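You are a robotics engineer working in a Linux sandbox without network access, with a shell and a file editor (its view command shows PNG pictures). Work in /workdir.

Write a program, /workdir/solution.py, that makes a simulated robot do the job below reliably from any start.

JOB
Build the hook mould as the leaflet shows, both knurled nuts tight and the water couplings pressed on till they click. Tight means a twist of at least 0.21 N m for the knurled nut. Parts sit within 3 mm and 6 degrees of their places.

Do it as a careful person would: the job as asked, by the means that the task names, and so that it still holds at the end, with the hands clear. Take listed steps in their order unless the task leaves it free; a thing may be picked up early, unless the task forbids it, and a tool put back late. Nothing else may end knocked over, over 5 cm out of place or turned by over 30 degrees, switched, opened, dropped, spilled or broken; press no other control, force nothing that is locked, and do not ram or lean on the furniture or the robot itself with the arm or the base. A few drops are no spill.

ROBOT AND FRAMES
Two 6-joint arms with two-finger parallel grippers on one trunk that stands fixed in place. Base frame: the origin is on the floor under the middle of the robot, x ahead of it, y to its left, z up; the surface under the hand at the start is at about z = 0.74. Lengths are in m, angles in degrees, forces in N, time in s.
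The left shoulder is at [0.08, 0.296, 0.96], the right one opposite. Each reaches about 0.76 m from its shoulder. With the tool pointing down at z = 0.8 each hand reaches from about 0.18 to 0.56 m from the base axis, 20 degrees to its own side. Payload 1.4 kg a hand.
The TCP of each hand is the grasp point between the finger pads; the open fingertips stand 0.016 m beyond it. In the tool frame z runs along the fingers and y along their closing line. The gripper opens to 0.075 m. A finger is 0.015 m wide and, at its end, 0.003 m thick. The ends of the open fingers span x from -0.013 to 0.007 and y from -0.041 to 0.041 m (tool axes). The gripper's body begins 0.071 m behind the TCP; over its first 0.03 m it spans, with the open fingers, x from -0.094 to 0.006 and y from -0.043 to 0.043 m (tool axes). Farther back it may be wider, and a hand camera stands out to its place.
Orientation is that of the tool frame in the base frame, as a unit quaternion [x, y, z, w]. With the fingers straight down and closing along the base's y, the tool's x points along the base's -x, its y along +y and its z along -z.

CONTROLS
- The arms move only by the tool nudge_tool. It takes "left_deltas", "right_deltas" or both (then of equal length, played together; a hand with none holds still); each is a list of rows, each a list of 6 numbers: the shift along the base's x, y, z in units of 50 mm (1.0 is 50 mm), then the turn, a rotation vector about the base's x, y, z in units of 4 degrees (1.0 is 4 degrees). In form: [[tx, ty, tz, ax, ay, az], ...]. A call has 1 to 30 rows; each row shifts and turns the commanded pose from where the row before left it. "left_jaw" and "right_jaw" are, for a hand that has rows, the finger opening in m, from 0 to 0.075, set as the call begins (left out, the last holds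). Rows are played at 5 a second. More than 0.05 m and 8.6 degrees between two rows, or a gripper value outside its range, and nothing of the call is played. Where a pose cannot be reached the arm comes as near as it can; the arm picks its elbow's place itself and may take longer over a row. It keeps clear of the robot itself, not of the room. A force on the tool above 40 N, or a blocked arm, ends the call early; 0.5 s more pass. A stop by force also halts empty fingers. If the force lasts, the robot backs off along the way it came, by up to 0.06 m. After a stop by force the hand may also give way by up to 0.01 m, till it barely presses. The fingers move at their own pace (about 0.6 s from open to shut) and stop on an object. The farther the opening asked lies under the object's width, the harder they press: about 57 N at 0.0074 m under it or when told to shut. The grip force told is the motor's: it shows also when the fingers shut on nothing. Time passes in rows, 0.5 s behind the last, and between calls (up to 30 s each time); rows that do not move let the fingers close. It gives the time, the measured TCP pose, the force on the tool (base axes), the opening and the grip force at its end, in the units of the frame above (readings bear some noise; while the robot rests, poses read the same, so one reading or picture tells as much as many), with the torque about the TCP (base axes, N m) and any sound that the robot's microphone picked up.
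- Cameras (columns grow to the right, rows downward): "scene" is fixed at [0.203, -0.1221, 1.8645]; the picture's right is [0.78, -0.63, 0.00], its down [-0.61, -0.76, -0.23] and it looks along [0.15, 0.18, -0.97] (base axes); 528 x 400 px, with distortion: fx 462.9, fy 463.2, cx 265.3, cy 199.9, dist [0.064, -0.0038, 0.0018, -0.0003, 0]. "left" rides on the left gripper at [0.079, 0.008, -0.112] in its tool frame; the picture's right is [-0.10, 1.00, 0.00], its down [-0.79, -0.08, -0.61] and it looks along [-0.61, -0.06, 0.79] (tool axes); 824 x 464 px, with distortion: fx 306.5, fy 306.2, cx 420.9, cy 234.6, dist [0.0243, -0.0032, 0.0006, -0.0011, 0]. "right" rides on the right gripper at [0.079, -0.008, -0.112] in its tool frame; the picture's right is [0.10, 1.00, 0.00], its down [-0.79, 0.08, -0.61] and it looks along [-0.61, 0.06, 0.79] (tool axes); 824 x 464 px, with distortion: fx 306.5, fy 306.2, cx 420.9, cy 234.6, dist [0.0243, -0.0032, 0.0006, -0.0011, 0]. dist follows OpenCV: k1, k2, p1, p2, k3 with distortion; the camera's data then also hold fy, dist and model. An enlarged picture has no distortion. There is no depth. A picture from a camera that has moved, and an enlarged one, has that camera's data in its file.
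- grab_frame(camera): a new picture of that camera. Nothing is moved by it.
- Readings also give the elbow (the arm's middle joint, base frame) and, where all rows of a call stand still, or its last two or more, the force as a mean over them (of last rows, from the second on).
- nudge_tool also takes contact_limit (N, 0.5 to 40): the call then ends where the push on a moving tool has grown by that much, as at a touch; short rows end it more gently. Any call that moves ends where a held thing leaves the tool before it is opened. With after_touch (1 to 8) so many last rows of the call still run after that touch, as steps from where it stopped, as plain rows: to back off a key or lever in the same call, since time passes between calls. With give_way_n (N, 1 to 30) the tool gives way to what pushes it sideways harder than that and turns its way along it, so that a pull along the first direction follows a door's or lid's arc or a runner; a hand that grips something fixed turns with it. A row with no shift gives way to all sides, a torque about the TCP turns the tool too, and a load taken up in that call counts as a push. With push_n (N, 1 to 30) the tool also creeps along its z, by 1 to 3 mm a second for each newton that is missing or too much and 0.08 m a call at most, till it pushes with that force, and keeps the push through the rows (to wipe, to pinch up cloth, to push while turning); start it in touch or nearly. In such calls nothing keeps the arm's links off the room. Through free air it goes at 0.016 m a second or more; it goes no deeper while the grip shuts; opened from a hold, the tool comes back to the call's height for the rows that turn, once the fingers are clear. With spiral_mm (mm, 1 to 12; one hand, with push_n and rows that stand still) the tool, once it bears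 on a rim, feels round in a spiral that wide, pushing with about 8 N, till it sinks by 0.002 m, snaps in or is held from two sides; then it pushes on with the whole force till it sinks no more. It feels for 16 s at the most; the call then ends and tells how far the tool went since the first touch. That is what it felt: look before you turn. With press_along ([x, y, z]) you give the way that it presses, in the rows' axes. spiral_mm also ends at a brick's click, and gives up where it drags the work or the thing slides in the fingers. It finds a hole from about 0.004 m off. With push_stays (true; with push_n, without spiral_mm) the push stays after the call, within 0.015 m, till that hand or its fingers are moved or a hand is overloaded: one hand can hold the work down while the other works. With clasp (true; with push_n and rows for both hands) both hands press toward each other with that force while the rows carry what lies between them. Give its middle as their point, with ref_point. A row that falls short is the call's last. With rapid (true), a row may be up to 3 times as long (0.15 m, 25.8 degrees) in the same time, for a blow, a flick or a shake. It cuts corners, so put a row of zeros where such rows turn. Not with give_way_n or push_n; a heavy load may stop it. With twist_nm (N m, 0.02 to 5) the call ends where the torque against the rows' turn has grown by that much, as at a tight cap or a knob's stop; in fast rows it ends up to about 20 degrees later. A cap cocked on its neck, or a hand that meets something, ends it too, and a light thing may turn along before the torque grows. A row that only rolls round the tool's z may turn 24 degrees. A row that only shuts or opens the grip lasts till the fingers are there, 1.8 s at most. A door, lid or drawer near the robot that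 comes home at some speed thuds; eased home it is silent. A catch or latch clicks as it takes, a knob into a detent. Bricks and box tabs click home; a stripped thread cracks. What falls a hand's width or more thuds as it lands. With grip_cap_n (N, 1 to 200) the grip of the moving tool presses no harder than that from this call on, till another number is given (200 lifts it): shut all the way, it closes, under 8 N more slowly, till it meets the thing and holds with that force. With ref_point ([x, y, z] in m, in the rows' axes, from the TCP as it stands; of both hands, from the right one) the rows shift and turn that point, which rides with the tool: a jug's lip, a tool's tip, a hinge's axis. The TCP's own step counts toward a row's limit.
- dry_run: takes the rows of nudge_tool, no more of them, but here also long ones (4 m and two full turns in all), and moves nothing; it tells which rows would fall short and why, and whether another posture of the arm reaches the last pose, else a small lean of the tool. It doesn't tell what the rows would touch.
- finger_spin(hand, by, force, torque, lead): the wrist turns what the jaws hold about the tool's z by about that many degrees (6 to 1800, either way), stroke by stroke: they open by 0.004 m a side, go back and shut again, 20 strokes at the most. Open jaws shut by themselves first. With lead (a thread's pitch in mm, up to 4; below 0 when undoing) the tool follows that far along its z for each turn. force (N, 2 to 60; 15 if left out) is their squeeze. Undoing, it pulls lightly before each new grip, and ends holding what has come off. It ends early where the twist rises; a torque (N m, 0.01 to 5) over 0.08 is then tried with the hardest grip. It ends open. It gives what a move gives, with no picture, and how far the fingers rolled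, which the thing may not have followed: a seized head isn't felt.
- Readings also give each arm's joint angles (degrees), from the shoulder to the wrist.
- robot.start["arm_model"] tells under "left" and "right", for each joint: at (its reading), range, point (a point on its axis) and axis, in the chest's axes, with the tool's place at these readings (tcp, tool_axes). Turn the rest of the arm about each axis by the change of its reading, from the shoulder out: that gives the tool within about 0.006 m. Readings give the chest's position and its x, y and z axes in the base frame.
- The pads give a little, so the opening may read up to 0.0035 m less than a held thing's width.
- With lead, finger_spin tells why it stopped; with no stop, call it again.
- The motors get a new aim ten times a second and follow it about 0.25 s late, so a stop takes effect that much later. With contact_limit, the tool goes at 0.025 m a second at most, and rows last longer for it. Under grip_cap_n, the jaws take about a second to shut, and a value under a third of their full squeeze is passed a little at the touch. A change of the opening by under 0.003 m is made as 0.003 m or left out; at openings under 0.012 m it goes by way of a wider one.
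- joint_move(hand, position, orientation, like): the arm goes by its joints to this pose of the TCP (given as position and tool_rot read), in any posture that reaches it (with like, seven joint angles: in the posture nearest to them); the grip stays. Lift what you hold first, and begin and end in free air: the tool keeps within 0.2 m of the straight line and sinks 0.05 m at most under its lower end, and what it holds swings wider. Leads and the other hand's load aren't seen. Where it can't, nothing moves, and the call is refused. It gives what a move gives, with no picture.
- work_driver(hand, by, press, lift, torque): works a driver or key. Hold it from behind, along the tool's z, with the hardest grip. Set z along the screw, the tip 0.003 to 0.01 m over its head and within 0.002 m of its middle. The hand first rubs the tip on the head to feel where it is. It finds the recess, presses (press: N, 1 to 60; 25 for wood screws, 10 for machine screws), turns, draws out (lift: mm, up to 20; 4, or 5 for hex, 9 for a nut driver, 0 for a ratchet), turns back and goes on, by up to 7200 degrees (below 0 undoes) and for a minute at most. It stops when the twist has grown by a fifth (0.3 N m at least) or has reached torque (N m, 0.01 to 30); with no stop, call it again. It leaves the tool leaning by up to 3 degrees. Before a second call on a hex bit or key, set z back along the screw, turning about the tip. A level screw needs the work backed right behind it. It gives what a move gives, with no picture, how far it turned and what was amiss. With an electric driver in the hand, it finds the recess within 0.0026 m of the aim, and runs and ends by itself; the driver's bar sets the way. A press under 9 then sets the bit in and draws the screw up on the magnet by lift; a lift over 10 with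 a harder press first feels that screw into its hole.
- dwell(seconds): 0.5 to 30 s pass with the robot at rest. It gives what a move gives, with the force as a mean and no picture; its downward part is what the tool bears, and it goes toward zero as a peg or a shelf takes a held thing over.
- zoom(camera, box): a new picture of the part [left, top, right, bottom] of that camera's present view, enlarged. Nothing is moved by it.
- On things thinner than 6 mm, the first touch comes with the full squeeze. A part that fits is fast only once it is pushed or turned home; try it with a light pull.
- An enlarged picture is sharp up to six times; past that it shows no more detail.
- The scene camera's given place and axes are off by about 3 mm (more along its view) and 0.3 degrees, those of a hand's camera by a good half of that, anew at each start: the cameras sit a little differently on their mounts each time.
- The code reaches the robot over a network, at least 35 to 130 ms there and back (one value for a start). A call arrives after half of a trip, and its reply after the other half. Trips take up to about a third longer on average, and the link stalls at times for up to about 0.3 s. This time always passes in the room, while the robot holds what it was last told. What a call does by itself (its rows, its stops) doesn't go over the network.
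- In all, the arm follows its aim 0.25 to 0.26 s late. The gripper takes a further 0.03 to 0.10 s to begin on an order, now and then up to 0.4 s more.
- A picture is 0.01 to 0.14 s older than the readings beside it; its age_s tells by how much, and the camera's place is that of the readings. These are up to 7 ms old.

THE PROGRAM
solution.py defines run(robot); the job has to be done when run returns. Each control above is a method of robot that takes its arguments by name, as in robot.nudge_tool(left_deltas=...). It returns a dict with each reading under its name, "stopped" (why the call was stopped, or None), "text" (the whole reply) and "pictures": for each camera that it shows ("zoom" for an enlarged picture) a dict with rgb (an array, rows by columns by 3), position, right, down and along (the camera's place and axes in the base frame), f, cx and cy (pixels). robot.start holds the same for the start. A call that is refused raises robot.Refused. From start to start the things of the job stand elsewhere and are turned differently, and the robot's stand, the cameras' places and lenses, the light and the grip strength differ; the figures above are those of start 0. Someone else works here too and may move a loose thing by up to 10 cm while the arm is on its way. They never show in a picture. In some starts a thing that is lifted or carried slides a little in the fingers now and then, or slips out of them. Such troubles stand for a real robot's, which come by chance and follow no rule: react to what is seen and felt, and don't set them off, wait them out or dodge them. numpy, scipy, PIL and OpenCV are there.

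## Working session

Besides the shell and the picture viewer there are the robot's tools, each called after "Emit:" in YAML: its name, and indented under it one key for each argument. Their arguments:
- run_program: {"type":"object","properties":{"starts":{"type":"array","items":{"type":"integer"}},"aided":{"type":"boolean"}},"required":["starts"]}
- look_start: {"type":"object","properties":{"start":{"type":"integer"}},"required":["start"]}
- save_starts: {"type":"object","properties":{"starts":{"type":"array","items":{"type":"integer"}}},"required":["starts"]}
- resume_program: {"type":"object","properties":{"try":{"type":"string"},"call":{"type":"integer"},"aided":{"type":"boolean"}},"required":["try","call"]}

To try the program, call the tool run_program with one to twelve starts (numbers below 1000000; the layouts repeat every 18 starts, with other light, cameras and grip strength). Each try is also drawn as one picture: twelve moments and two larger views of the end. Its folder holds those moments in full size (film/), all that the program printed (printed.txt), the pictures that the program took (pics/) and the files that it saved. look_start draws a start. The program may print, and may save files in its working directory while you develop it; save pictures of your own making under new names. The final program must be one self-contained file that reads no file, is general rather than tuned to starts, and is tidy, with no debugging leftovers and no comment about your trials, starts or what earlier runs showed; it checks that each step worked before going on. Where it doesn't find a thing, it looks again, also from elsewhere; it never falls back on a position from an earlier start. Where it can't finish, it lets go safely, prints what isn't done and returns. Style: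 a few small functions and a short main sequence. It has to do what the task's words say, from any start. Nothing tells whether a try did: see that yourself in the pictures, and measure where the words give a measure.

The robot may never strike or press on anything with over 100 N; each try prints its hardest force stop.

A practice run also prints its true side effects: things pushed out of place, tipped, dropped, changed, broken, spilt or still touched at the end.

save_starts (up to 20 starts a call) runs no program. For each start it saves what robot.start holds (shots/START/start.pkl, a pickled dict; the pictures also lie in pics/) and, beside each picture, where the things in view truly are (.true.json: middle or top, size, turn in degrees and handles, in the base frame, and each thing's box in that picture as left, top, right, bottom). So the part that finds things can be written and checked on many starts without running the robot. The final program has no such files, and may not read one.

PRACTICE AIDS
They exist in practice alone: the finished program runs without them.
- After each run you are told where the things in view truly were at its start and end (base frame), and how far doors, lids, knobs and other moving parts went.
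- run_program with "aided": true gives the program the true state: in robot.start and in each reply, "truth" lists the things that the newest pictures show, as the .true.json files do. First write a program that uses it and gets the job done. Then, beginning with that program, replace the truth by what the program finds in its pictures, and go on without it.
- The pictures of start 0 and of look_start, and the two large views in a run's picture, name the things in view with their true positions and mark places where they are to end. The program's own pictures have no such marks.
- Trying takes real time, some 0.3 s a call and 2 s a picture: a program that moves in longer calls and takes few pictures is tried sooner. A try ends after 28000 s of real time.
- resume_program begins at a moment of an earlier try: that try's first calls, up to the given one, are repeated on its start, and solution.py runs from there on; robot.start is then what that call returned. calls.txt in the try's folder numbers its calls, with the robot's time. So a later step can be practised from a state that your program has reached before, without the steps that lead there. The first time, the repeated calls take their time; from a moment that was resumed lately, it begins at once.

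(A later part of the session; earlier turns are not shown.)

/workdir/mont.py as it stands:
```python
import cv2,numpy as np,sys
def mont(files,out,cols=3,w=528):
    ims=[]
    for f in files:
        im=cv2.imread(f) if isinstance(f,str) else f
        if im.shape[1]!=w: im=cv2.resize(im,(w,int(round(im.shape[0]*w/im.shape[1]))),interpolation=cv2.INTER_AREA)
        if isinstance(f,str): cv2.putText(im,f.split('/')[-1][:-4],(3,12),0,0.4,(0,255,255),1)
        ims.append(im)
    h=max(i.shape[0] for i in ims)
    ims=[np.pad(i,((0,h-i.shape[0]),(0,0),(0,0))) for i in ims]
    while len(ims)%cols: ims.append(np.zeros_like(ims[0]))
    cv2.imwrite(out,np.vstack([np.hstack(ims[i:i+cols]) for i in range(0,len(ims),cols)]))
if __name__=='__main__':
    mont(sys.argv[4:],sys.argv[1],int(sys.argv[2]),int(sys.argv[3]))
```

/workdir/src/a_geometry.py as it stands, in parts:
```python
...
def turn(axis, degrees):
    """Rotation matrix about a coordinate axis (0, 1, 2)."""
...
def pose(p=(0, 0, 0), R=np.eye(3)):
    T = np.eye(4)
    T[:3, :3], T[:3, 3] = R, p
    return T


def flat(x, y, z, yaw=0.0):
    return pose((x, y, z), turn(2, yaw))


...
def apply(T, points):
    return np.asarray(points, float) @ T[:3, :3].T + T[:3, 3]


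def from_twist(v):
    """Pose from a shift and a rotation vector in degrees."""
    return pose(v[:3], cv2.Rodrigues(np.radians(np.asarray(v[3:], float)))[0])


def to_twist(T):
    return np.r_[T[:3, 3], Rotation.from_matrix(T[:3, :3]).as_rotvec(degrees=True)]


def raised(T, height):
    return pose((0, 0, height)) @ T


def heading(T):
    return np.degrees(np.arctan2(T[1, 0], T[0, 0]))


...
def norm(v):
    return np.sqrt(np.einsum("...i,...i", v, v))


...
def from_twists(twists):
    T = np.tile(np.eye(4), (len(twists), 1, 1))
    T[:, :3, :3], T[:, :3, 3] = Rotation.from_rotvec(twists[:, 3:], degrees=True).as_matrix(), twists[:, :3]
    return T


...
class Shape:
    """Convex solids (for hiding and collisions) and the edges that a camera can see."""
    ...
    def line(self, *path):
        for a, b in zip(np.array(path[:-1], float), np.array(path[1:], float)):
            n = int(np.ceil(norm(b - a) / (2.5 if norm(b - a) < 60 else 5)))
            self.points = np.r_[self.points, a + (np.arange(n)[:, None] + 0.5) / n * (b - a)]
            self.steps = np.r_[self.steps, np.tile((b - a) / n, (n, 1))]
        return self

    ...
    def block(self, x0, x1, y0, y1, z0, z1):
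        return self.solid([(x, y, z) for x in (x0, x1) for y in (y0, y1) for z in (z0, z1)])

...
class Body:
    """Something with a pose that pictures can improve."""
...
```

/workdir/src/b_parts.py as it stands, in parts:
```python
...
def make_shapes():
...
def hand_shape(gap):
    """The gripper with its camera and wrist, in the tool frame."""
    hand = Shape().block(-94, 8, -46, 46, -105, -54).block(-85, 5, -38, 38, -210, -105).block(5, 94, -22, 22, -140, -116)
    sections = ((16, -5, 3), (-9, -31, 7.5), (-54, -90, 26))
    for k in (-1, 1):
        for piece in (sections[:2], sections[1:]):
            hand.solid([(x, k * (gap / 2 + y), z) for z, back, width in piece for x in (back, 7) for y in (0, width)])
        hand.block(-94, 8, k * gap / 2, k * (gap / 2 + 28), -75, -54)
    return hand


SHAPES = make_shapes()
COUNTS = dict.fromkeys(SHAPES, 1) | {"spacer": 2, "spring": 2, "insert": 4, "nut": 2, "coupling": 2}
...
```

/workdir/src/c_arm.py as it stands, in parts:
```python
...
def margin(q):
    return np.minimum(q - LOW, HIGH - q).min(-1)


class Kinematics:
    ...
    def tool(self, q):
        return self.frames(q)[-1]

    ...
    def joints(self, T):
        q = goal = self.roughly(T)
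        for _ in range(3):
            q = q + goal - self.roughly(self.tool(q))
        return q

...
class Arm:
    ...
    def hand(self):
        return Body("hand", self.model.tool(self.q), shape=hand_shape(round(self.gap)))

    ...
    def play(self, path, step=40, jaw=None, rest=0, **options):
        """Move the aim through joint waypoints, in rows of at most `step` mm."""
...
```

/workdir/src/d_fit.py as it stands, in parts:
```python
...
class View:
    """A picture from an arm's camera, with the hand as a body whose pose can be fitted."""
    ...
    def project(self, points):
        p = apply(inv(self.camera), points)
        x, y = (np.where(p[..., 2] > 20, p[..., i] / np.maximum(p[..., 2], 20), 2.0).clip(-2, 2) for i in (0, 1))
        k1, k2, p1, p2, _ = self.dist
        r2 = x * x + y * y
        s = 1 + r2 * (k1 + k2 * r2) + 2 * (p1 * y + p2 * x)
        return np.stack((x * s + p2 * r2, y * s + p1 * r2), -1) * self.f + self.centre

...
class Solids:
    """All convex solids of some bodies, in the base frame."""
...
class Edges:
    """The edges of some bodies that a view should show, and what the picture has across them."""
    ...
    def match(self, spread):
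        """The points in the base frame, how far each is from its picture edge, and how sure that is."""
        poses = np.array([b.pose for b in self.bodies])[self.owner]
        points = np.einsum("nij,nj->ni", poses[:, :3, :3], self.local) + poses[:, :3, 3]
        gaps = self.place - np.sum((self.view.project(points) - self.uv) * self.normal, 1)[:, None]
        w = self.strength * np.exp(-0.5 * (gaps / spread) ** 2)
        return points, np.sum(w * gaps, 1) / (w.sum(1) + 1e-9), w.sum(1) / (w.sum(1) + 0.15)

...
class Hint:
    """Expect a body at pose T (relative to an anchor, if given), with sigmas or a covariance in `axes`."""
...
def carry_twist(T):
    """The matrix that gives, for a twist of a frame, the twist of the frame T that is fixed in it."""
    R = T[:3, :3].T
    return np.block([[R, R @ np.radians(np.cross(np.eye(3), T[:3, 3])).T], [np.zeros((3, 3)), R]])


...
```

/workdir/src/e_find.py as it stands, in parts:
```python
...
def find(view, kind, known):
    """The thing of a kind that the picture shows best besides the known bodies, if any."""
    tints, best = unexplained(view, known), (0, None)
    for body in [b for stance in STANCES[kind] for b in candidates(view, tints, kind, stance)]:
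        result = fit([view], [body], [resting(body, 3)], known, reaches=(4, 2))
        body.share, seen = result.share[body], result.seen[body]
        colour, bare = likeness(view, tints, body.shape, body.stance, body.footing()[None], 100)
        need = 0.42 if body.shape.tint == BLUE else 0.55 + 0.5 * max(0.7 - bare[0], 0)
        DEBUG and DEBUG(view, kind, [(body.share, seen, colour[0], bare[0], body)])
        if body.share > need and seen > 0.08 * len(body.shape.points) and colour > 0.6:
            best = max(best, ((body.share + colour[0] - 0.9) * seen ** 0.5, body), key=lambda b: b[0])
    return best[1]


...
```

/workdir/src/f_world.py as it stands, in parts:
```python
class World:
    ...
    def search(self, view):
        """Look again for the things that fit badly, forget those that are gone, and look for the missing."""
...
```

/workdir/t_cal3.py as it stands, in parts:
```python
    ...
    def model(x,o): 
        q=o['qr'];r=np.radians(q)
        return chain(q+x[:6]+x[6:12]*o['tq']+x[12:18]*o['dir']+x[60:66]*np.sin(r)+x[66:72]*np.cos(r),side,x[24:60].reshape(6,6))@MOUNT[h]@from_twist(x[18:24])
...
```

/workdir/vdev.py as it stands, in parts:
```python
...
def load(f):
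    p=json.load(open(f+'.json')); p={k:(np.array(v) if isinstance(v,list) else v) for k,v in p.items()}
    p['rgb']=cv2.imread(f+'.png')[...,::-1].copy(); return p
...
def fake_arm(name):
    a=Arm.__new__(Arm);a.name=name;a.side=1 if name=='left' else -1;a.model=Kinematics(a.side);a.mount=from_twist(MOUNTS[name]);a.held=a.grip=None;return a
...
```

View /workdir/start0/pics/000_scene.png

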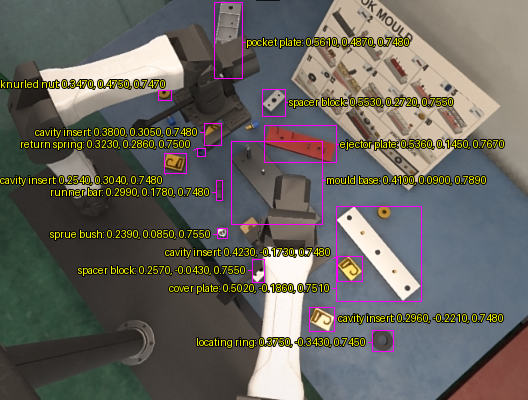

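```bash
cd /workdir; head -c 3000 runs/014_start55/calls.txt; echo; ls runs; ls runs/013_start45 runs/013_start45/pics | head -60; python3 - <<'E'
from vdev import *
for i in range(18):
    w=pickle.load(open(f'tmp/world{i}.pkl','rb'))
    print(i,'base',w['base'][:2,3].round(),round(heading(w['base'])),' '.join(f"{k[:3]}({T[0,3]:.0f},{T[1,3]:.0f},{heading(T@inv(S)):.0f})" for k,T,S in w['loose'] if 'plate' in k or k=='coupling'))
E
```

```text
1 4.0 s nudge_tool
2 9.8 s nudge_tool
3 12.5 s nudge_tool
4 13.2 s nudge_tool
5 14.0 s nudge_tool
6 14.8 s nudge_tool
7 15.6 s nudge_tool
8 16.4 s nudge_tool
9 17.1 s nudge_tool
10 17.9 s nudge_tool
11 20.1 s nudge_tool
12 21.9 s nudge_tool
13 23.6 s nudge_tool
14 25.4 s nudge_tool
15 27.3 s nudge_tool
16 29.3 s nudge_tool
17 31.3 s nudge_tool
18 32.7 s nudge_tool
19 34.8 s nudge_tool
20 38.2 s nudge_tool
21 41.6 s nudge_tool
22 45.1 s nudge_tool
23 48.5 s nudge_tool
24 51.9 s nudge_tool
25 55.3 s nudge_tool
26 56.5 s nudge_tool
27 58.7 s nudge_tool
28 59.4 s nudge_tool
29 60.2 s nudge_tool
30 61.0 s nudge_tool
31 61.8 s nudge_tool
32 62.6 s nudge_tool
33 63.4 s nudge_tool
34 66.2 s nudge_tool
35 67.8 s nudge_tool
36 68.6 s nudge_tool
37 69.4 s nudge_tool
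38 70.2 s nudge_tool
39 70.9 s nudge_tool
40 71.7 s nudge_tool
41 72.5 s nudge_tool
42 73.5 s nudge_tool
43 75.2 s nudge_tool
44 77.0 s nudge_tool
45 78.8 s nudge_tool
46 80.6 s nudge_tool
47 82.4 s nudge_tool
48 84.3 s nudge_tool
49 86.1 s nudge_tool
50 87.0 s nudge_tool
51 88.6 s nudge_tool
52 92.0 s nudge_tool
53 95.4 s nudge_tool
54 98.8 s nudge_tool
55 102.2 s nudge_tool
56 105.5 s nudge_tool
57 109.0 s nudge_tool
58 110.0 s nudge_tool
59 112.0 s nudge_tool
60 112.9 s nudge_tool
61 113.7 s nudge_tool
62 114.5 s nudge_tool
63 115.2 s nudge_tool
64 116.0 s nudge_tool
65 116.8 s nudge_tool
66 119.4 s nudge_tool
67 121.3 s nudge_tool
68 122.1 s nudge_tool
69 122.9 s nudge_tool
70 123.7 s nudge_tool
71 124.5 s nudge_tool
72 125.2 s nudge_tool
73 126.0 s nudge_tool
74 127.2 s nudge_tool
75 129.0 s nudge_tool
76 130.8 s nudge_tool
77 132.5 s nudge_tool
78 134.3 s nudge_tool
79 136.1 s nudge_tool
80 137.9 s nudge_tool
81 139.7 s nudge_tool
82 140.8 s nudge_tool
83 142.4 s nudge_tool
84 145.8 s nudge_tool
85 149.2 s nudge_tool
86 152.6 s nudge_tool
87 156.0 s nudge_tool
88 159.3 s nudge_tool
89 162.7 s nudge_tool
90 163.7 s nudge_tool
91 165.5 s nudge_tool
92 166.3 s nudge_tool
93 167.1 s nudge_tool
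94 167.8 s nudge_tool
95 168.6 s nudge_tool
96 169.4 s nudge_tool
97 170.2 s nudge_tool
98 173.6 s nudge_tool
99 175.1 s nudge_tool
100 176.5 s nudge_tool
101 177.9 s nudge_tool
102 179.9 s nudge_tool
103 182.9 s nudge_tool
104 185.1 s nudge_tool
105 185.8 s nudge_tool
106 190.5 s nudge_tool
107 191.3 s nudge_tool
108 192.1 s nudge_tool
109 193.3 s nudge_tool
110 194.9 s nudge_tool
111 198.1 s nudge_tool
112 202.1 s nudge_tool
113 207.8 s nudge_tool
114 212.6 s nudge_tool
115 213.4 s nudge_tool
116 214.2 s nudge_tool
117 214.9 s nudge_tool
118 215.8 s nudge_tool
119 220.7 s nudge_tool
120 221.5 s nudge_tool
121 222.3 s nudge_tool
122 223.7 s nudge_tool
123 227.1 s nudge_tool
124 230.8 s nudge_tool
125 234.7 s nudge_tool
126 238.8 s nudge_tool
127 243.6 s nudge_tool
128 246.9 s nudge_tool
129 253.5 s nudge_tool
130 254.5 s nudge_tool
131 255.7 s nudge_tool
132 256.8 s nudge_tool
133 258.4 s nudge_tool
134 261.0 s nudge_tool
135 264.8 s nudge_tool
136 266.0 s nudge_tool
137 266.7 s nudge_tool
138 267.5 s n
002_start4
003_start12
004_start12
005_start12
007_start14
008_start14
009_start14
010_start12
010_start14
010_start5
011_start12
011_start30
012_start36
012_start37
012_start38
012_start39
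012_start40
012_start41
012_start42
012_start43
012_start44
013_start45
013_start46
013_start47
013_start48
013_start49
013_start50
013_start51
013_start52
013_start53
014_start54
014_start55
014_start56
runs/013_start45:
calls.txt
film
film.png
log.pkl
pics
printed.txt
solution.py
zoom.pkl

runs/013_start45/pics:
000_left.json
000_left.png
000_right.json
000_right.png
000_scene.json
000_scene.png
004_left.json
004_left.png
006_left.json
006_left.png
009_left.json
009_left.png
011_left.json
011_left.png
014_left.json
014_left.png
016_left.json
016_left.png
021_right.json
021_right.png
023_right.json
023_right.png
026_right.json
026_right.png
028_right.json
028_right.png
031_right.json
031_right.png
033_right.json
033_right.png
038_left.json
038_left.png
039_zoom.json
039_zoom.png
040_zoom.json
040_zoom.png
041_zoom.json
041_zoom.png
042_zoom.json
042_zoom.png
043_zoom.json
043_zoom.png
044_zoom.json
044_zoom.png
046_left.json
046_left.png
047_zoom.json
047_zoom.png
048_zoom.json
0 base [414.  98.] 94 poc(539,504,48) cov(523,-174,92) eje(536,159,128) cou(298,394,84) cou(480,269,167)
1 base [411.  -3.] 82 cov(527,-212,89) eje(522,16,89) cou(297,400,176) poc(610,107,88) cou(467,269,171)
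2 base [476. -92.] 84 poc(543,181,82) eje(594,-56,106) cou(687,233,154) cov(572,-386,173) cou(537,429,-94)
3 base [360. -68.] 88 poc(470,177,91) cov(515,-322,82) eje(500,-83,95) cou(293,168,-144) cou(439,-96,88)
4 base [501. 102.] 89 eje(644,25,97) poc(608,492,6) cov(634,-226,163) cou(338,324,-24) cou(588,247,79)
5 base [348.  42.] 100 poc(364,477,90) cov(531,-297,60) eje(483,102,89) cou(302,294,154) cou(206,194,-47)
6 base [499.  37.] 86 eje(618,3,87) cou(432,337,-140) poc(619,307,102) cov(677,-256,166) cou(328,399,131)
7 base [445.  10.] 81 poc(480,501,6) eje(525,256,85) cou(670,239,-178) cov(602,-256,96)
8 base [411.  47.] 85 poc(533,465,109) cov(482,-230,103) eje(536,49,97) cou(298,336,-64) cou(446,204,124)
9 base [448. -20.] 93 cov(521,-346,75) eje(536,-14,91) cou(378,302,16) cou(533,454,-62) poc(598,241,-1)
10 base [503. -47.] 91 poc(623,241,72) eje(613,-103,86) cou(339,98,-136) cov(371,-478,86) cou(511,222,161)
11 base [410. -89.] 84 poc(521,269,86) cov(501,-313,82) eje(546,-39,92) cou(338,182,15) cou(572,173,-64)
12 base [397.  87.] 91 poc(490,318,91) cov(540,-153,96) eje(548,93,95) cou(417,328,-113) cou(409,481,22)
13 base [446.  51.] 75 poc(612,349,86) cov(502,-358,91) eje(566,-6,90) cou(298,145,105) cou(480,331,135)
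14 base [457.  20.] 75 cov(552,-360,80) eje(589,12,85) cou(477,360,-131) poc(693,332,165)
15 base [405. -98.] 93 poc(540,174,93) eje(589,-104,90) cov(596,-411,88) cou(434,156,-49) cou(514,-45,123)
16 base [458.  -6.] 88 poc(606,263,3) eje(584,98,75) cov(537,-368,87) cou(304,256,71) cou(474,376,-171)
17 base [374. -77.] 93 poc(433,198,82) cov(566,-353,12) eje(474,-87,94) cou(292,253,82) cou(247,190,-56)
```

```bash
cd /workdir; cat > solution.py <<'E'
import sys
sys.path.insert(0,'/workdir')
from vdev import *
def park(a): return np.array([30*a.side,-20,75,85,0,0.])
def run(robot):
    arms=[Arm(robot,n) for n in ('left','right')]
    arms[1].play([park(arms[1])],jaw=0);a=arms[0];m=a.model
    st=int(os.getcwd().split('start')[-1]);rng=np.random.default_rng(st)
    res={k:[] for k in 'ABCD'};bad=0
    for n in range(7):
        while True:
            T0=flat(rng.uniform(350,500),rng.uniform(0,200),885,rng.uniform(-70,20))@DOWN
            if margin(m.joints(raised(T0,25)))>10: break
        for k in res:
            T=pose(rng.uniform(-8,8,3))@T0;qd=m.joints(T);up=m.joints(raised(T,25))-qd
            a.play([qd+up+rng.uniform(-2,2,6)]);a.play([qd],step=10);E=[]
            for it in range(5):
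                e=qd-a.q;E.append(to_twist(inv(T)@m.tool(a.q)))
                if np.abs(a.aim-a.q).max()>2 and bad<3: bad+=1;print(n,k,it,qd,a.aim-a.q,a.reply['text'][:400])
                if it==4: break
                if k=='A': a.play([a.aim+0.8*e])
                if k=='B': g=a.aim+e*(1 if it else 0);o=up*0.4+np.array([.8,0,0,0,1,1]);o[1:4]=np.sign(o[1:4])*np.maximum(abs(o[1:4]),1.2);a.play([g+o,g+o,g+o*.5,g+o*.2,g],step=20)
                if k=='C': g=a.aim+e*(0.8 if it else 0);o=np.array([.5,1,-.8,.9,.9,.8]);a.play([g+o*s for s in (1.2,1.2,-1,-1,.8,.8,-.6,-.6,.45,.45,-.3,-.3,.15,0)],step=45)
                if k=='D':
                    lag=a.aim-a.q;f=np.array([.15,.3,.28,.25,.35,.22]);go=np.abs(e)>0.04
                    a.play([np.where(go,np.where(lag*np.sign(e)<f,qd+f*np.sign(e),a.aim+e),a.aim)])
            res[k].append(E)
    pickle.dump(res,open('res.pkl','wb'))
    for k,E in res.items():
        E=np.array(E);print(k,'lateral',np.median(norm(E[...,:2]),0),'max',norm(E[...,:2]).max(0),'z',np.abs(E[...,2]).mean(0),'rot',norm(E[...,3:]).mean(0))
E
```

```text
(no output)
```

Emit:
run_program:
  starts: [55,56]

```text
start 55: the program ran to its end; ended at 280 s after 169 calls; force stops 0; side effects: none; picture: runs/015_start55/film.png
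truly, at the start (base frame, m): mould base middle [0.439, -0.015, 0.789], turned -95.0 degrees; spacer block middle [0.401, 0.449, 0.755], turned -134.0 degrees; return spring middle [0.412, 0.286, 0.75], turned -44.0 degrees; spacer block middle [0.439, -0.194, 0.755], turned 106.0 degrees; return spring middle [0.677, -0.195, 0.75], turned 56.0 degrees; ejector plate middle [0.55, 0.011, 0.767], turned 92.0 degrees; pocket plate middle [0.633, 0.108, 0.748], turned 92.0 degrees; cavity insert middle [0.72, 0.298, 0.748], turned 53.0 degrees; cavity insert middle [0.547, 0.162, 0.748], turned 167.0 degrees; cavity insert middle [0.325, 0.07, 0.748], turned -134.0 degrees; cavity insert middle [0.403, -0.33, 0.748], turned -70.0 degrees; runner bar middle [0.662, -0.092, 0.748], turned -29.0 degrees; cover plate middle [0.569, -0.217, 0.751], turned -88.0 degrees; sprue bush middle [0.287, -0.17, 0.755], turned 112.0 degrees; locating ring middle [0.322, -0.352, 0.745], turned 91.0 degrees; knurled nut middle [0.655, 0.338, 0.747], turned -168.0 degrees
truly, at the end (base frame, m): mould base middle [0.439, -0.015, 0.789], turned -95.0 degrees; spacer block middle [0.401, 0.449, 0.755], turned -134.0 degrees; return spring middle [0.412, 0.286, 0.75], turned -44.0 degrees; spacer block middle [0.439, -0.194, 0.755], turned 106.0 degrees; return spring middle [0.677, -0.195, 0.75], turned 56.0 degrees; ejector plate middle [0.55, 0.011, 0.767], turned 92.0 degrees; pocket plate middle [0.633, 0.108, 0.748], turned 92.0 degrees; cavity insert middle [0.72, 0.298, 0.748], turned 53.0 degrees; cavity insert middle [0.547, 0.162, 0.748], turned 167.0 degrees; cavity insert middle [0.325, 0.07, 0.748], turned -134.0 degrees; cavity insert middle [0.403, -0.33, 0.748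], turned -70.0 degrees; runner bar middle [0.662, -0.092, 0.748], turned -29.0 degrees; cover plate middle [0.569, -0.217, 0.751], turned -88.0 degrees; sprue bush middle [0.287, -0.17, 0.755], turned 112.0 degrees; locating ring middle [0.322, -0.352, 0.745], turned 91.0 degrees; knurled nut middle [0.655, 0.338, 0.747], turned -168.0 degrees
A lateral [1.78 0.94 1.06 0.51 0.61] max [2.33 2.29 1.32 1.61 1.25] z [1.53 0.85 1.04 0.7  0.89] rot [0.42 0.28 0.28 0.23 0.26]
B lateral [2.1  0.99 0.49 0.76 1.1 ] max [2.51 1.53 1.45 1.19 1.34] z [1.63 2.78 1.   0.52 0.91] rot [0.55 0.6  0.29 0.25 0.31]
C lateral [1.73 1.59 0.74 0.58 0.63] max [2.93 2.63 1.98 1.54 1.34] z [1.49 1.63 0.77 1.05 1.1 ] rot [0.49 0.33 0.34 0.33 0.29]
D lateral [1.78 1.18 1.11 1.65 2.21] max [2.37 1.71 3.93 1.93 4.17] z [1.61 0.83 1.12 1.45 1.59] rot [0.56 0.36 0.43 0.38 0.4 ]

start 56: the program ran to its end; ended at 282 s after 169 calls; force stops 0; side effects: none; picture: runs/015_start56/film.png
truly, at the start (base frame, m): mould base middle [0.494, -0.086, 0.789], turned -92.0 degrees; spacer block middle [0.441, 0.172, 0.755], turned 136.0 degrees; return spring middle [0.38, 0.16, 0.75], turned 101.0 degrees; spacer block middle [0.481, -0.283, 0.755], turned -169.0 degrees; return spring middle [0.268, -0.12, 0.75], turned 162.0 degrees; ejector plate middle [0.611, -0.041, 0.767], turned -70.0 degrees; pocket plate middle [0.544, 0.192, 0.748], turned -94.0 degrees; cavity insert middle [0.35, 0.215, 0.748], turned 140.0 degrees; cavity insert middle [0.393, 0.023, 0.748], turned 107.0 degrees; cavity insert middle [0.393, -0.387, 0.748], turned -82.0 degrees; cavity insert middle [0.321, -0.387, 0.748], turned 15.0 degrees; runner bar middle [0.413, -0.294, 0.748], turned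 110.0 degrees; cover plate middle [0.611, -0.373, 0.751], turned 177.0 degrees; sprue bush middle [0.323, 0.135, 0.755], turned -86.0 degrees; locating ring middle [0.605, -0.482, 0.745], turned -89.0 degrees; knurled nut middle [0.6, 0.385, 0.747], turned 159.0 degrees
truly, at the end (base frame, m): mould base middle [0.494, -0.086, 0.789], turned -92.0 degrees; spacer block middle [0.441, 0.172, 0.755], turned 136.0 degrees; return spring middle [0.38, 0.16, 0.75], turned 101.0 degrees; spacer block middle [0.481, -0.283, 0.755], turned -169.0 degrees; ejector plate middle [0.611, -0.041, 0.767], turned -70.0 degrees; pocket plate middle [0.544, 0.192, 0.748], turned -94.0 degrees; cavity insert middle [0.35, 0.215, 0.748], turned 140.0 degrees; cavity insert middle [0.393, 0.023, 0.748], turned 107.0 degrees; cavity insert middle [0.393, -0.387, 0.748], turned -82.0 degrees; cavity insert middle [0.321, -0.387, 0.748], turned 15.0 degrees; runner bar middle [0.413, -0.294, 0.748], turned 110.0 degrees; cover plate middle [0.611, -0.373, 0.751], turned 177.0 degrees; sprue bush middle [0.323, 0.135, 0.755], turned -86.0 degrees; locating ring middle [0.605, -0.482, 0.745], turned -89.0 degrees; knurled nut middle [0.6, 0.385, 0.747], turned 159.0 degrees; water coupling middle [0.521, 0.419, 0.749], turned -92.0 degrees
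A lateral [2.   1.04 0.59 0.59 0.36] max [3.46 2.18 1.14 1.29 1.46] z [2.34 0.7  0.44 0.33 0.68] rot [0.55 0.24 0.18 0.14 0.17]
B lateral [1.37 1.44 0.71 0.74 0.54] max [2.14 2.14 1.96 1.35 2.01] z [2.52 3.29 1.14 0.74 0.27] rot [0.47 0.53 0.41 0.2  0.21]
C lateral [1.58 1.25 0.67 1.1  0.82] max [2.21 1.62 1.42 1.13 1.75] z [2.25 0.92 1.   0.54 0.64] rot [0.46 0.22 0.22 0.21 0.26]
D lateral [1.75 0.94 1.08 0.98 1.32] max [3.03 1.51 1.96 2.42 2.66] z [1.73 0.7  0.6  0.72 0.98] rot [0.43 0.3  0.32 0.42 0.25]
```

```bash
cd /workdir
python3 - <<'E'
from vdev import *
ims=[]
for i,n in ((0,'left'),(3,'right'),(7,'left'),(11,'right')):
    p=load(f'shots/{i}/pics/000_{n}');a=fake_arm(n);a.q=np.array([0,0,90,80,0,0.]);a.gap=74.9
    v=View(p,a);s=4;im=cv2.resize(v.rgb[...,::-1],None,fx=s,fy=s,interpolation=cv2.INTER_CUBIC)
    im=np.clip(255*(im/255.)**0.6,0,255).astype(np.uint8)
    for k in(-1,1):
        for P in ([(6.5,k*37.45,-40),(6.5,k*37.45,16),(6.5,k*40.45,16),(6.5,k*44.5,-9),(6.5,k*56,-44)],[(6.5,k*37.45,16),(-5,k*37.45,16),(-31,k*37.45,-9)]):
            uv=v.project(apply(v.hand.pose,P));cv2.polylines(im,[np.round((uv+.5)*s-.5).astype(np.int32)],False,(0,255,0),1)
    ims.append(im[170*s:330*s,250*s:590*s])
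mont(ims,'tmp/z.png',2,900)
E
cat t_mount2.py | head -40; cat t_fr.py | head -30
```

```text
from vdev import *
from mont import mont
ids=list(range(18))+[18,19,22,28,1000,1001]
ims=[]
MOUNT={'left':from_twist([79,7.75,-112,-28.41,-31.36,91.78]),'right':from_twist([79,-7.75,-112,-30.56,-27.74,81.13])}
for h in ('left','right'):
    A=[];out=[]
    for i in ids:
        s=pickle.load(open(f'shots/{i}/start.pkl','rb'));p=s['pictures'][h]
        eye=Body('cam',MOUNT[h].copy());v=View(p,eye);f=Body('f',np.eye(4),finger_edges(s[h+'_finger_gap']*1e3))
        r=fit([v],[f],[Hint(eye,[2,2,2,.2,.2,.2])],reaches=(10,6,4,3))
        out.append(np.r_[eye.pose[:3,3]-MOUNT[h][:3,3],(inv(read_pose(s,h))@cam_pose(p))[:3,3]-MOUNT[h][:3,3],r.share[f]])
        A.append(p['rgb'].astype(float))
    out=np.array(out);print(h,out[:8],out.mean(0),out.std(0),np.corrcoef(out[:,:6].T)[:3,3:].diagonal(),sep='\n')
    ims.append(cv2.resize(np.median(A,0)[160:400,180:680,::-1].astype(np.uint8),None,fx=1.58,fy=1.58))
mont(ims,'tmp/z.png',2,790)
import pickle,glob,numpy as np,cv2
ims=[]
for f in sorted(glob.glob('runs/011*/log.pkl')):
    L=pickle.load(open(f,'rb'));c=np.array([l[0] for l in L]);r=np.array([l[1] for l in L])
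    im=np.full((260,260*6,3),255,np.uint8)
    for j in range(6):
        P=lambda x,y:(int(260*j+130+x*60),int(130-y*60))
        cv2.line(im,P(-2,-2),P(2,2),(200,200,200))
        for k in range(1,49): cv2.line(im,P(c[k-1,j],r[k-1,j]),P(c[k,j],r[k,j]),(255,0,0));cv2.circle(im,P(c[k,j],r[k,j]),1,(0,0,255))
    ims.append(im)
    np.set_printoptions(precision=2,suppress=True,linewidth=200)
    if len(ims)==1:
        for k in range(49,len(L)): print(c[k,0].round(),r[k]-c[k])
cv2.imwrite('tmp/z.png',np.vstack(ims))
```

View /workdir/tmp/z.png

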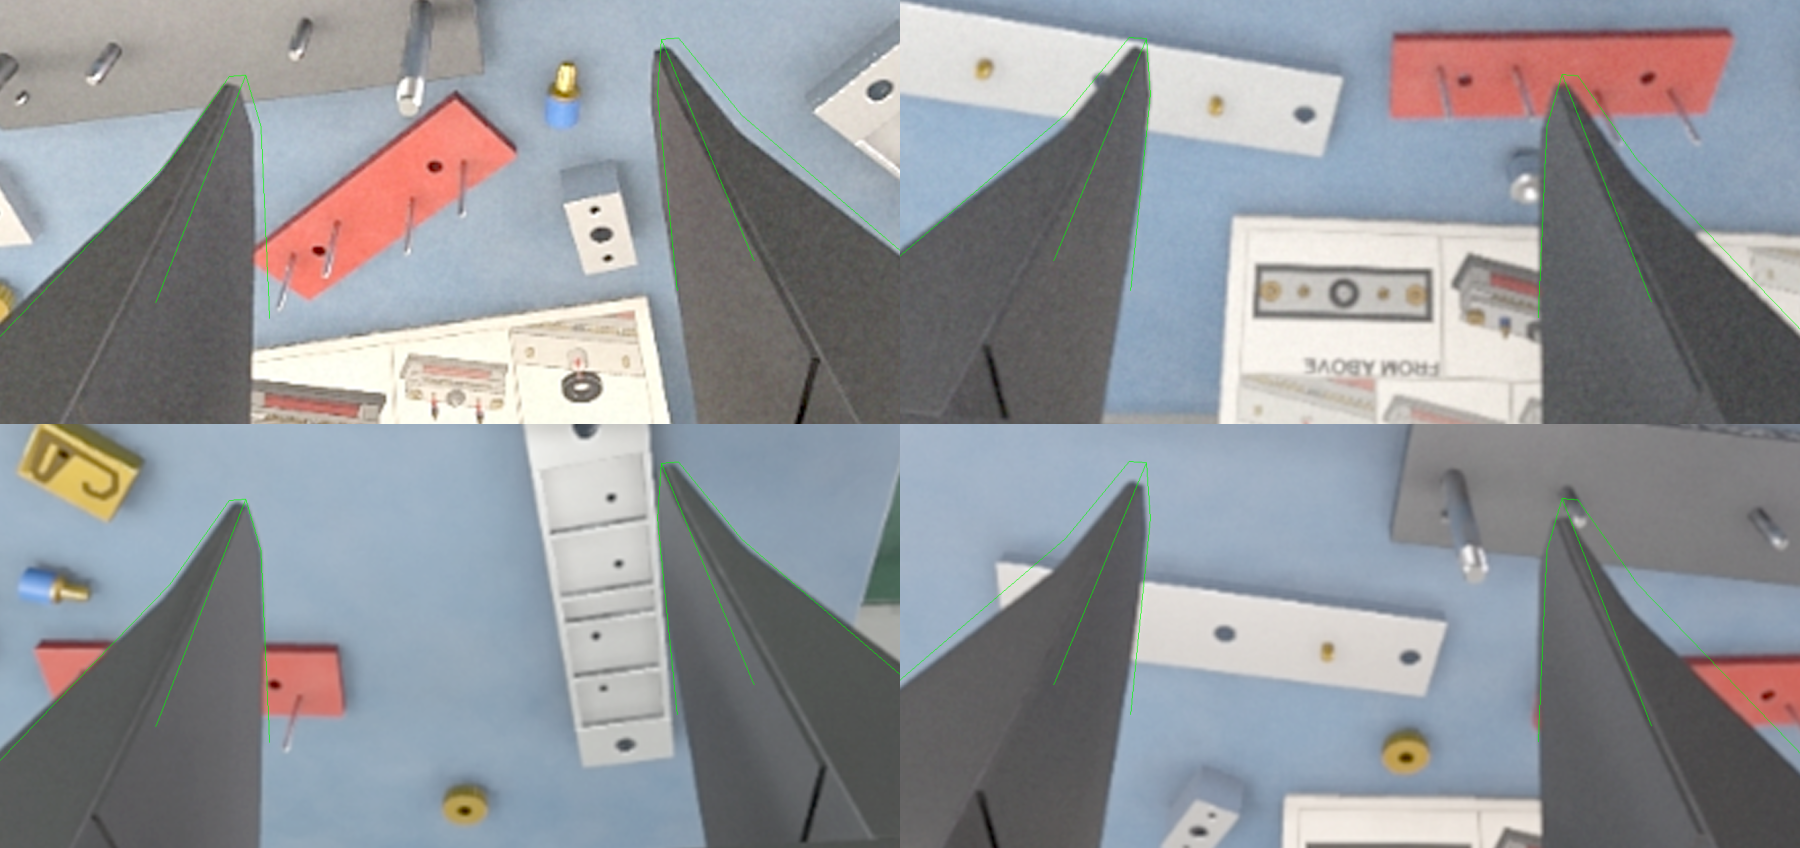

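```bash
cd /workdir; grep -n -A10 "def finger_edges" *.py | head -30; cat > t_finger.py <<'E'
from vdev import *
ids=[int(d) for d in os.listdir('shots')]
S=[]
for i in ids:
    s=pickle.load(open(f'shots/{i}/start.pkl','rb'))
    for n in('left','right'):
        a=fake_arm(n);a.q=np.array([0,0,90,80,0,0.]);a.gap=s[n+'_finger_gap']*1e3;v=View(s['pictures'][n],a);v.hand.pose=np.eye(4);S.append(v)
def shape(P,gap):
    s=Shape().block(0,1,0,1,-500,-499)
    for k in(-1,1):
        g=gap/2
        s.line((6.5,k*(g+P[0]),14),(6.5,k*(g+P[1]),-8),(6.5,k*(g+P[2]),-40))
        s.line((P[3],k*g,12),(P[4],k*g,-9),(P[5],k*g,-40))
        s.line((6.5,k*(g-.2),P[6]),(6.5,k*(g+1.8),P[6]))
    return s
def run(P,reaches=(8,5,3,2)):
    O=[];R=[]
    for v in S:
        f=Body('f',np.eye(4),shape=shape(P,v.arm.gap));r=fit([v],[f],[Hint(f,(2,2,2,.1,.1,.1),np.eye(4))],reaches=reaches)
        O.append(np.r_[f.pose[:3,3],r.share[f]]);e=Edges(v,[f],Solids([f])).search(4);_,g,w=e.match(2);
        full=np.zeros((2,len(f.shape.points)));idx=[np.argmin(norm(f.shape.points-p)) for p in e.local];full[0,idx]=g;full[1,idx]=w;R.append(full)
    return np.array(O),np.array(R),f
P=[float(x) for x in sys.argv[1:]]
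O,R,f=run(P);print(len(S),O.mean(0),O.std(0),O[:,3].min())
g=(R[:,0]*R[:,1]).sum(0)/(R[:,1].sum(0)+1e-9);n=len(g)//2
for p,a,b,w in zip(f.shape.points[n:],g[:n],g[n:],R[:,1].mean(0)[n:]): print(p-(0,37.45,0),round(a,1),round(b,1),round(w,1),end=' | ')
E
python3 t_finger.py 2.3 6.5 16.5 -9 -31 -64 15.3
```

```text
48 [ 0.82 -0.3  -1.87  0.45] [1.52 1.01 1.75 0.03] 0.3444089369553001
[ 6.5   2.53 12.78] -0.0 -0.0 0.9 | [ 6.5   3.   10.33] 0.0 -0.1 0.9 | [6.5  3.47 7.89] 0.1 -0.2 0.9 | [6.5  3.93 5.44] 0.1 -0.2 0.8 | [6.5 4.4 3. ] 0.2 -0.3 0.9 | [6.5  4.87 0.56] 0.3 -0.3 0.9 | [ 6.5   5.33 -1.89] 0.4 -0.4 0.8 | [ 6.5   5.8  -4.33] 0.5 -0.5 0.8 | [ 6.5   6.27 -6.78] 0.6 -0.5 0.8 | [ 6.5   6.86 -9.14] 0.9 -0.8 0.8 | [  6.5    7.57 -11.43] 1.0 -0.9 0.8 | [  6.5    8.29 -13.71] 0.7 -0.7 0.9 | [  6.5   9.  -16. ] 0.2 -0.3 0.8 | [  6.5    9.71 -18.29] -0.1 0.1 0.8 | [  6.5   10.43 -20.57] -0.5 0.5 0.8 | [  6.5   11.14 -22.86] -1.0 0.9 0.8 | [  6.5   11.86 -25.14] -1.4 1.4 0.9 | [  6.5   12.57 -27.43] -1.8 1.8 0.8 | [  6.5   13.29 -29.71] -2.2 2.3 0.8 | [  6.5  14.  -32. ] -2.7 2.7 0.7 | [  6.5   14.71 -34.29] -3.1 3.0 0.7 | [  6.5   15.43 -36.57] -3.4 3.3 0.5 | [  6.5   16.14 -38.86] -3.1 3.3 0.3 | [-9.85 -0.   11.19] 0.6 -0.9 0.8 | [-11.54  -0.     9.58] 0.6 -0.7 0.8 | [-13.23  -0.     7.96] 0.4 -0.6 0.9 | [-14.92  -0.     6.35] 0.4 -0.5 0.8 | [-16.62  -0.     4.73] 0.3 -0.5 0.9 | [-18.31  -0.     3.12] 0.1 -0.3 0.9 | [-20.   -0.    1.5] -0.1 -0.1 0.8 | [-21.69  -0.    -0.12] -0.5 0.3 0.8 | [-23.38  -0.    -1.73] -0.7 0.5 0.8 | [-25.08  -0.    -3.35] -0.9 0.8 0.8 | [-26.77  -0.    -4.96] -1.3 1.1 0.9 | [-28.46  -0.    -6.58] -1.5 1.4 0.8 | [-30.15  -0.    -8.19] -1.8 1.6 0.8 | [-31.87  -0.    -9.82] -2.0 1.9 0.8 | [-33.61  -0.   -11.45] -2.4 2.1 0.7 | [-35.34  -0.   -13.08] -2.7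 2.3 0.7 | [-37.08  -0.   -14.71] -3.1 2.7 0.7 | [-38.82  -0.   -16.34] -3.2 3.1 0.6 | [-40.55  -0.   -17.97] -2.5 3.1 0.5 | [-42.29  -0.   -19.61] -2.3 2.3 0.5 | [-44.03  -0.   -21.24] -1.7 1.6 0.3 | [-45.76  -0.   -22.87] -0.2 0.4 0.3 | [-47.5  -0.  -24.5] 0.5 -0.2 0.2 | [-49.24  -0.   -26.13] 0.2 -0.0 0.2 | [-50.97  -0.   -27.76] 0.0 -0.6 0.2 | [-52.71  -0.   -29.39] 0.7 -0.3 0.2 | [-54.45  -0.   -31.03] 0.5 0.3 0.2 | [-56.18  -0.   -32.66] 0.5 0.5 0.1 | [-57.92  -0.   -34.29] 0.2 0.1 0.2 | [-59.66  -0.   -35.92] -0.3 0.9 0.1 | [-61.39  -0.   -37.55] 0.5 0.2 0.0 | [-63.13  -0.   -39.18] 0.6 1.1 0.1 | [ 6.5  0.8 15.3] -0.4 0.4 0.8 | 
```

```bash
cd /workdir; cat > t_finger.py <<'E'
from vdev import *
ids=[int(d) for d in os.listdir('shots')]
S=[]
for i in ids:
    s=pickle.load(open(f'shots/{i}/start.pkl','rb'))
    for n in('left','right'):
        a=fake_arm(n);a.q=np.array([0,0,90,80,0,0.]);a.gap=s[n+'_finger_gap']*1e3;v=View(s['pictures'][n],a);v.hand.pose=np.eye(4);S.append(v)
def shape(P,gap,N=None):
    s=Shape().block(0,1,0,1,-500,-499)
    for k in(-1,1):
        g=gap/2
        for L,n in ((((6.5,k*(g+P[0]),14),(6.5,k*(g+P[1]),-11)),10),(((6.5,k*(g+P[1]),-11),(6.5,k*(g+P[2]),-40)),12),(((P[3],k*g,12),(P[4],k*g,-9)),12),(((P[4],k*g,-9),(P[5],k*g,-30)),12),(((6.5,k*(g-.2),P[6]),(6.5,k*(g+1.8),P[6])),2)):
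            a,b=np.array(L);s.points=np.r_[s.points,a+(np.arange(n)[:,None]+.5)/n*(b-a)];s.steps=np.r_[s.steps,np.tile((b-a)/norm(b-a)*2.5,(n,1))]
    return s
P=np.array([2.3,7,18,-9,-31,-56,15.3])
for it in range(4):
    D=[];O=[]
    for v in S:
        f=Body('f',np.eye(4),shape=shape(P,v.arm.gap));r=fit([v],[f],[Hint(f,(2,2,2,.1,.1,.1),np.eye(4))],reaches=(8,5,3,2))
        e=Edges(v,[f],Solids([f])).search(4);_,g,w=e.match(2);D.append((e.uv+e.normal*g[:,None],e.normal,w));O.append(np.r_[f.pose[:3,3],r.share[f]])
    O=np.array(O);print(P,O.mean(0),O.std(0))
    def res(x):
        pts=shape(x[:7],74.9).points;o=x[7:].reshape(-1,3)
        return np.concatenate([np.sum((v.project(pts+d)-uv)*n,1)*w/0.5 for v,d,(uv,n,w) in zip(S,o,D)]+[o.ravel()/1.7])
    s=least_squares(res,np.r_[P,O[:,:3].ravel()],loss='soft_l1',max_nfev=8);P=s.x[:7];print('rms',np.sqrt(np.mean(s.fun**2))*0.5)
print(P,np.array(r.covariance[f].diagonal())**.5)
E
python3 t_finger.py
```

```text
[  2.3   7.   18.   -9.  -31.  -56.   15.3] [ 0.85 -0.32 -1.55  0.6 ] [1.53 1.   1.68 0.04]
rms 0.5009286648454027
[  2.29   6.71  18.8  -11.85 -25.19 -55.76  15.31] [ 0.79 -0.37 -1.57  0.69] [1.65 1.02 1.7  0.03]
rms 0.6244905697053887
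[  2.25   6.76  18.94 -12.13 -26.65 -42.01  15.68] [ 1.09 -0.37 -2.66  0.84] [1.65 1.02 1.74 0.02]
rms 0.29956880933097707
[  2.14   6.58  18.66 -12.01 -26.49 -39.82  15.17] [ 1.03 -0.37 -1.9   0.85] [1.65 1.02 1.73 0.02]
rms 0.29759061500322476
[  2.16   6.56  18.62 -11.68 -26.4  -39.52  15.04] [0.12 0.08 0.29 0.08 0.09 0.09]
```

```bash
cd /workdir; python3 - <<'E'
import re
p='src/b_parts.py';s=open(p).read()
s=s.replace("block(-94, 8, -46, 46, -105, -54)","block(-94, 8, -45, 45, -105, -70)")
s=s.replace('''SHAPES = make_shapes()''','''def finger_outline(gap):
    """The fingers' outlines as their own camera sees them."""
    fingers = Shape().block(0, 1, 0, 1, -201, -200)
    for k in (-1, 1):
        for path in (((7.5, 2.15, 12.1), (7.5, 6.55, -12.9), (7.5, 18.6, -41.9)), ((7.5, -0.2, 13.2), (7.5, 1.8, 13.2)),
                     ((-10.8, 0, 10.1), (-25.4, 0, -10.9), (-38.6, 0, -31.9))):
            fingers.line(*[(x, k * (gap / 2 + y), z) for x, y, z in path])
    return fingers


SHAPES = make_shapes()''')
open(p,'w').write(s)
p='src/e_find.py';s=open(p).read()
s=s.replace("        DEBUG and DEBUG(view, kind, [(body.share, seen, colour[0], bare[0], body)])\n","        FOUND(view, kind, body.share, seen, colour[0], bare[0], body)  #D\n")
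open(p,'w').write(s)
E
cat > src/c_arm.py <<'E'
# ---------------------------------------------------------------- arms

LINKS = ((0, 0, 0), (20, 0, 0), (0, 0, 264), (0, 0, 252.2), (0, 0, 74), (0, 0, 0))
AXES = (2, 1, 1, 1, 0, 2)
BENT = np.array([0, 0, -13.76, 13.76, 0, 0])
LOW, HIGH = np.array([[-148, -88, 26, -88, -88, -118], [148, 118, 175, 88, 88, 118]])
TCP = pose((44, 0, 166.3))
DOWN = pose(R=turn(1, 180))
MOUNTS = {"left": (79, 7.75, -112, -28.41, -31.36, 91.78), "right": (79, -7.75, -112, -30.56, -27.74, 81.13)}


class Trouble(Exception):
    """A step did not go as planned."""


def chain(q, errors=None):
    """The frames from the shoulder to the TCP, each followed by a small error twist."""
    errors = [np.eye(4)] * 8 if errors is None else from_twists(errors)
    frames = [errors[0]]
    for link, axis, angle, error in zip(LINKS, AXES, q + BENT, errors[1:]):
        frames.append(frames[-1] @ pose(link, turn(axis, angle)) @ error)
    return frames + [frames[-1] @ TCP @ errors[7]]


def solve(T):
    """Joint angles for TCP poses relative to the shoulder; out of reach gives a straight elbow."""
    R = T[..., :3, :3]
    x, y, z = np.moveaxis(T[..., :3, 3] - R @ TCP[:3, 3], -1, 0)
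    swing = np.arctan2(y, x)
    c, s = np.cos(swing)[..., None], np.sin(swing)[..., None]
    out, side = c * R[..., 0, :] + s * R[..., 1, :], c * R[..., 1, :] - s * R[..., 0, :]
    pitch = np.arctan2(out[..., 2], R[..., 2, 2]) % (2 * np.pi)
    r, h = np.hypot(x, y) - 20 - 74 * np.sin(pitch), z - 74 * np.cos(pitch)
    bend = np.arccos(np.clip((r * r + h * h - 264 ** 2 - 252.2 ** 2) / (2 * 264 * 252.2), -1, 1))
    lift = np.arctan2(r, h) - np.arctan2(252.2 * np.sin(bend), 264 + 252.2 * np.cos(bend))
    wrist = pitch - lift - bend, -np.arcsin(side[..., 2].clip(-1, 1)), np.arctan2(side[..., 0], side[..., 1])
    return np.degrees(np.stack((swing, lift, bend, *wrist), -1)) - BENT


def margin(q):
    return np.minimum(q - LOW, HIGH - q).min(-1)


def torques(q, force, point):
    """The joint torques (N m) with which the arm pushes with a force at a point of the tool."""
    frames = chain(q)
    point = apply(frames[-1], point)
    return np.array([np.cross(F[:3, axis], point - F[:3, 3]) @ force for F, axis in zip(frames[1:], AXES)]) / 1000


class Kinematics:
    """Where the hand truly is for given joint readings; a Kalman filter learns the arm's errors."""

    def __init__(self, side):
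        self.shoulder = pose((60, 300 * side, 960))
        sizes = np.tile([1.5, 1.5, 1.5, 0.1, 0.1, 0.1], (9, 1))
        sizes[0, :2], sizes[7], sizes[8] = 20, (1.5, 1.5, 1.5, 0.5, 0.7, 0.5), 0.7
        self.offsets = [6 * (j + 1) + 3 + axis for j, axis in enumerate(AXES)]
        sizes.flat[self.offsets] = 2.5
        self.errors, self.doubt, self.last = np.zeros(54), np.diag(sizes.ravel() ** 2), np.zeros(6)

    @staticmethod
    def loads(q):
        """How much the hand's weight bends each joint."""
        return torques(q, (0, 0, -3.3), (-44, 0, -116))

    def frames(self, q):
        return [self.shoulder @ F for F in chain(q + self.errors[48:] * self.loads(q), self.errors[:48].reshape(8, 6))]

    def tool(self, q):
        return self.frames(q)[-1]

    def roughly(self, T):
        """Joint readings for one or many tool poses, good to a degree."""
        stand, tool = self.shoulder @ from_twist(self.errors[:6]), from_twist(self.errors[42:48])
        return solve(inv(stand) @ T @ inv(tool)) - self.errors[self.offsets]

    def joints(self, T):
        q = goal = self.roughly(T)
        for _ in range(3):
            q = q + goal - self.roughly(self.tool(q))
        return q

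    def slope(self, q):
        frames = self.frames(q)
        H = np.hstack([carry_twist(inv(F) @ frames[-1]) for F in frames])
        return np.c_[H, H[:, self.offsets] * self.loads(q)]

    def loosen(self, degrees):
        self.doubt[self.offsets, self.offsets] += np.square(degrees)

    def expect(self, q):
        """The covariance of the tool's pose; play in the gears adds to it whenever the joints have moved."""
        motion, self.last = np.abs(q - self.last), q
        self.loosen(np.sqrt(np.minimum(motion, 0.06) ** 2 + 1e-4 * motion + 1e-4))
        H = self.slope(q)
        return H @ self.doubt @ H.T

    def learn(self, q, T, covariance):
        """Take in a tool pose and its covariance that were fitted with this filter's own as a prior."""
        H = self.slope(q)
        prior = H @ self.doubt @ H.T
        gain = self.doubt @ H.T @ np.linalg.inv(prior)
        for _ in range(3):
            self.errors += gain @ to_twist(inv(self.tool(q)) @ T)
        self.doubt -= gain @ (prior - covariance) @ gain.T


class Arm:
    def __init__(self, robot, name):
        self.robot, self.name, self.side = robot, name, 1 if name == "left" else -1
        self.model, self.mount = Kinematics(self.side), from_twist(MOUNTS[name])
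        self.held = self.grip = None
        self.note(robot.start)
        self.aim = self.q
        self.find_mount(View(robot.start["pictures"][name], self))

    def find_mount(self, view):
        """Correct the camera's place on the hand by where it sees the fingers."""
        fingers = Body("fingers", view.hand.pose, shape=finger_outline(self.gap))
        fit([view], [fingers], [Hint(fingers, (2, 2, 2, 0.1, 0.1, 0.1), fingers.pose)], reaches=(8, 5, 3, 2))
        self.mount = inv(fingers.pose) @ view.camera

    def note(self, reply):
        R = Rotation.from_quat(reply[self.name + "_tool_rot"]).as_matrix()
        self.q = solve(inv(self.model.shoulder) @ pose(np.multiply(reply[self.name + "_position"], 1000), R))
        self.gap, self.reply = 1000 * reply[self.name + "_finger_gap"], reply

    @property
    def pose(self):
        return self.model.tool(self.q)

    def hand(self):
        return Body("hand", self.pose, shape=hand_shape(round(self.gap)))

    def look(self):
        return View(self.robot.grab_frame(camera=self.name)["pictures"][self.name], self)

    def play(self, path, step=40, jaw=None, rest=0, **options):
        """Move the aim through joint waypoints, in rows of at most `step` mm."""
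        poses = [chain(self.aim)[-1]]
        for a, b in zip([self.aim, *path], path):
            n = int(np.ceil(max(np.abs(b - a) @ (9, 9, 8, 4.5, 3.5, 1) / step / 3, 1)))
            while True:
                leg = [chain(a + (b - a) * k / n)[-1] for k in range(n + 1)]
                size = max(max(norm(r[:3]) * 50 / step, norm(r[3:]) * 4 / min(8.4, step / 3)) for r in rows_between(leg))
                if size <= 1:
                    break
                n = max(n + 1, int(n * size))
            poses += leg[1:]
        rows = rows_between(poses + poses[-1:] * rest)
        if jaw is not None:
            options[self.name + "_jaw"] = float(np.clip(jaw, 0, 75)) / 1000
        for i in range(0, len(rows), 30):
            self.note(self.robot.nudge_tool(**{self.name + "_deltas": rows[i:i + 30]}, **options))
            if self.reply["stopped"]:
                self.aim = self.q
                raise Trouble(self.reply["stopped"])
        self.aim = path[-1] if len(path) else self.aim
        CALL(self)  #D

    def jaw(self, gap, force=200):
        self.play([], jaw=gap, rest=4, grip_cap_n=force)


def rows_between(poses):
    return [[*(b[:3, 3] - a[:3, 3]) / 50, *to_twist(b @ inv(a))[3:] / 4] for a, b in zip(poses, poses[1:])]


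E
python3 - <<'E'
import pickle,glob,sys
sys.path.insert(0,'/workdir')
import numpy as np
from vdev import *
L=pickle.load(open('runs/013_start45/log.pkl','rb'));print(L[0].keys())
s=pickle.load(open('shots/0/start.pkl','rb'));print(s.keys());print(open('shots/0/pics/000_scene.true.json').read()[:700])
q=np.array([10,20,80,70,10,30.]);fr=chain(q);h=apply(fr[6],(0,0,50));print(np.array([np.cross(F[:3, axis], F[:3, 3] - h)[2] for F, axis in zip(fr[1:], AXES)]) / 300, Kinematics.loads(q))
E
```

```text
dict_keys(['hand', 'q', 'aim', 'gap', 'pic'])
dict_keys(['stopped', 'text', 'time_s', 'left_position', 'left_tool_rot', 'left_ft_force', 'left_moment', 'left_finger_gap', 'left_gripper_force', 'left_joint angles', 'left_elbow', 'right_position', 'right_tool_rot', 'right_ft_force', 'right_moment', 'right_finger_gap', 'right_gripper_force', 'right_joint angles', 'right_elbow', 'chest position', 'chest axes', 'pictures', 'arm_model'])
{"time_s": 0.0, "things": [{"name": "mould base", "centre": [0.41, 0.09, 0.789], "size": [0.262, 0.08, 0.098], "yaw": -90.0, "tilt": 0, "foot_top_z": [0.74, 0.838], "box": [231, 141, 322, 224]}, {"name": "spacer block", "centre": [0.553, 0.272, 0.755], "size": [0.03, 0.056, 0.03], "yaw": -82.0, "tilt": 0, "foot_top_z": [0.74, 0.77], "box": [262, 89, 285, 116]}, {"name": "return spring", "centre": [0.323, 0.286, 0.75], "size": [0.017, 0.016, 0.019], "yaw": 169.0, "tilt": 0, "foot_top_z": [0.74, 0.759], "box": [197, 148, 205, 156]}, {"name": "spacer block", "centre": [0.257, -0.043, 0.755], "size": [0.03, 0.056, 0.03], "yaw": -83.0, "tilt": 0, "foot_top_z": [0.74, 0.77], "box": [252, 259, 264,
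[ 0.    1.21  0.91  0.07 -0.03 -0.  ] [ 0.    1.2   0.9   0.07 -0.03  0.  ]
```

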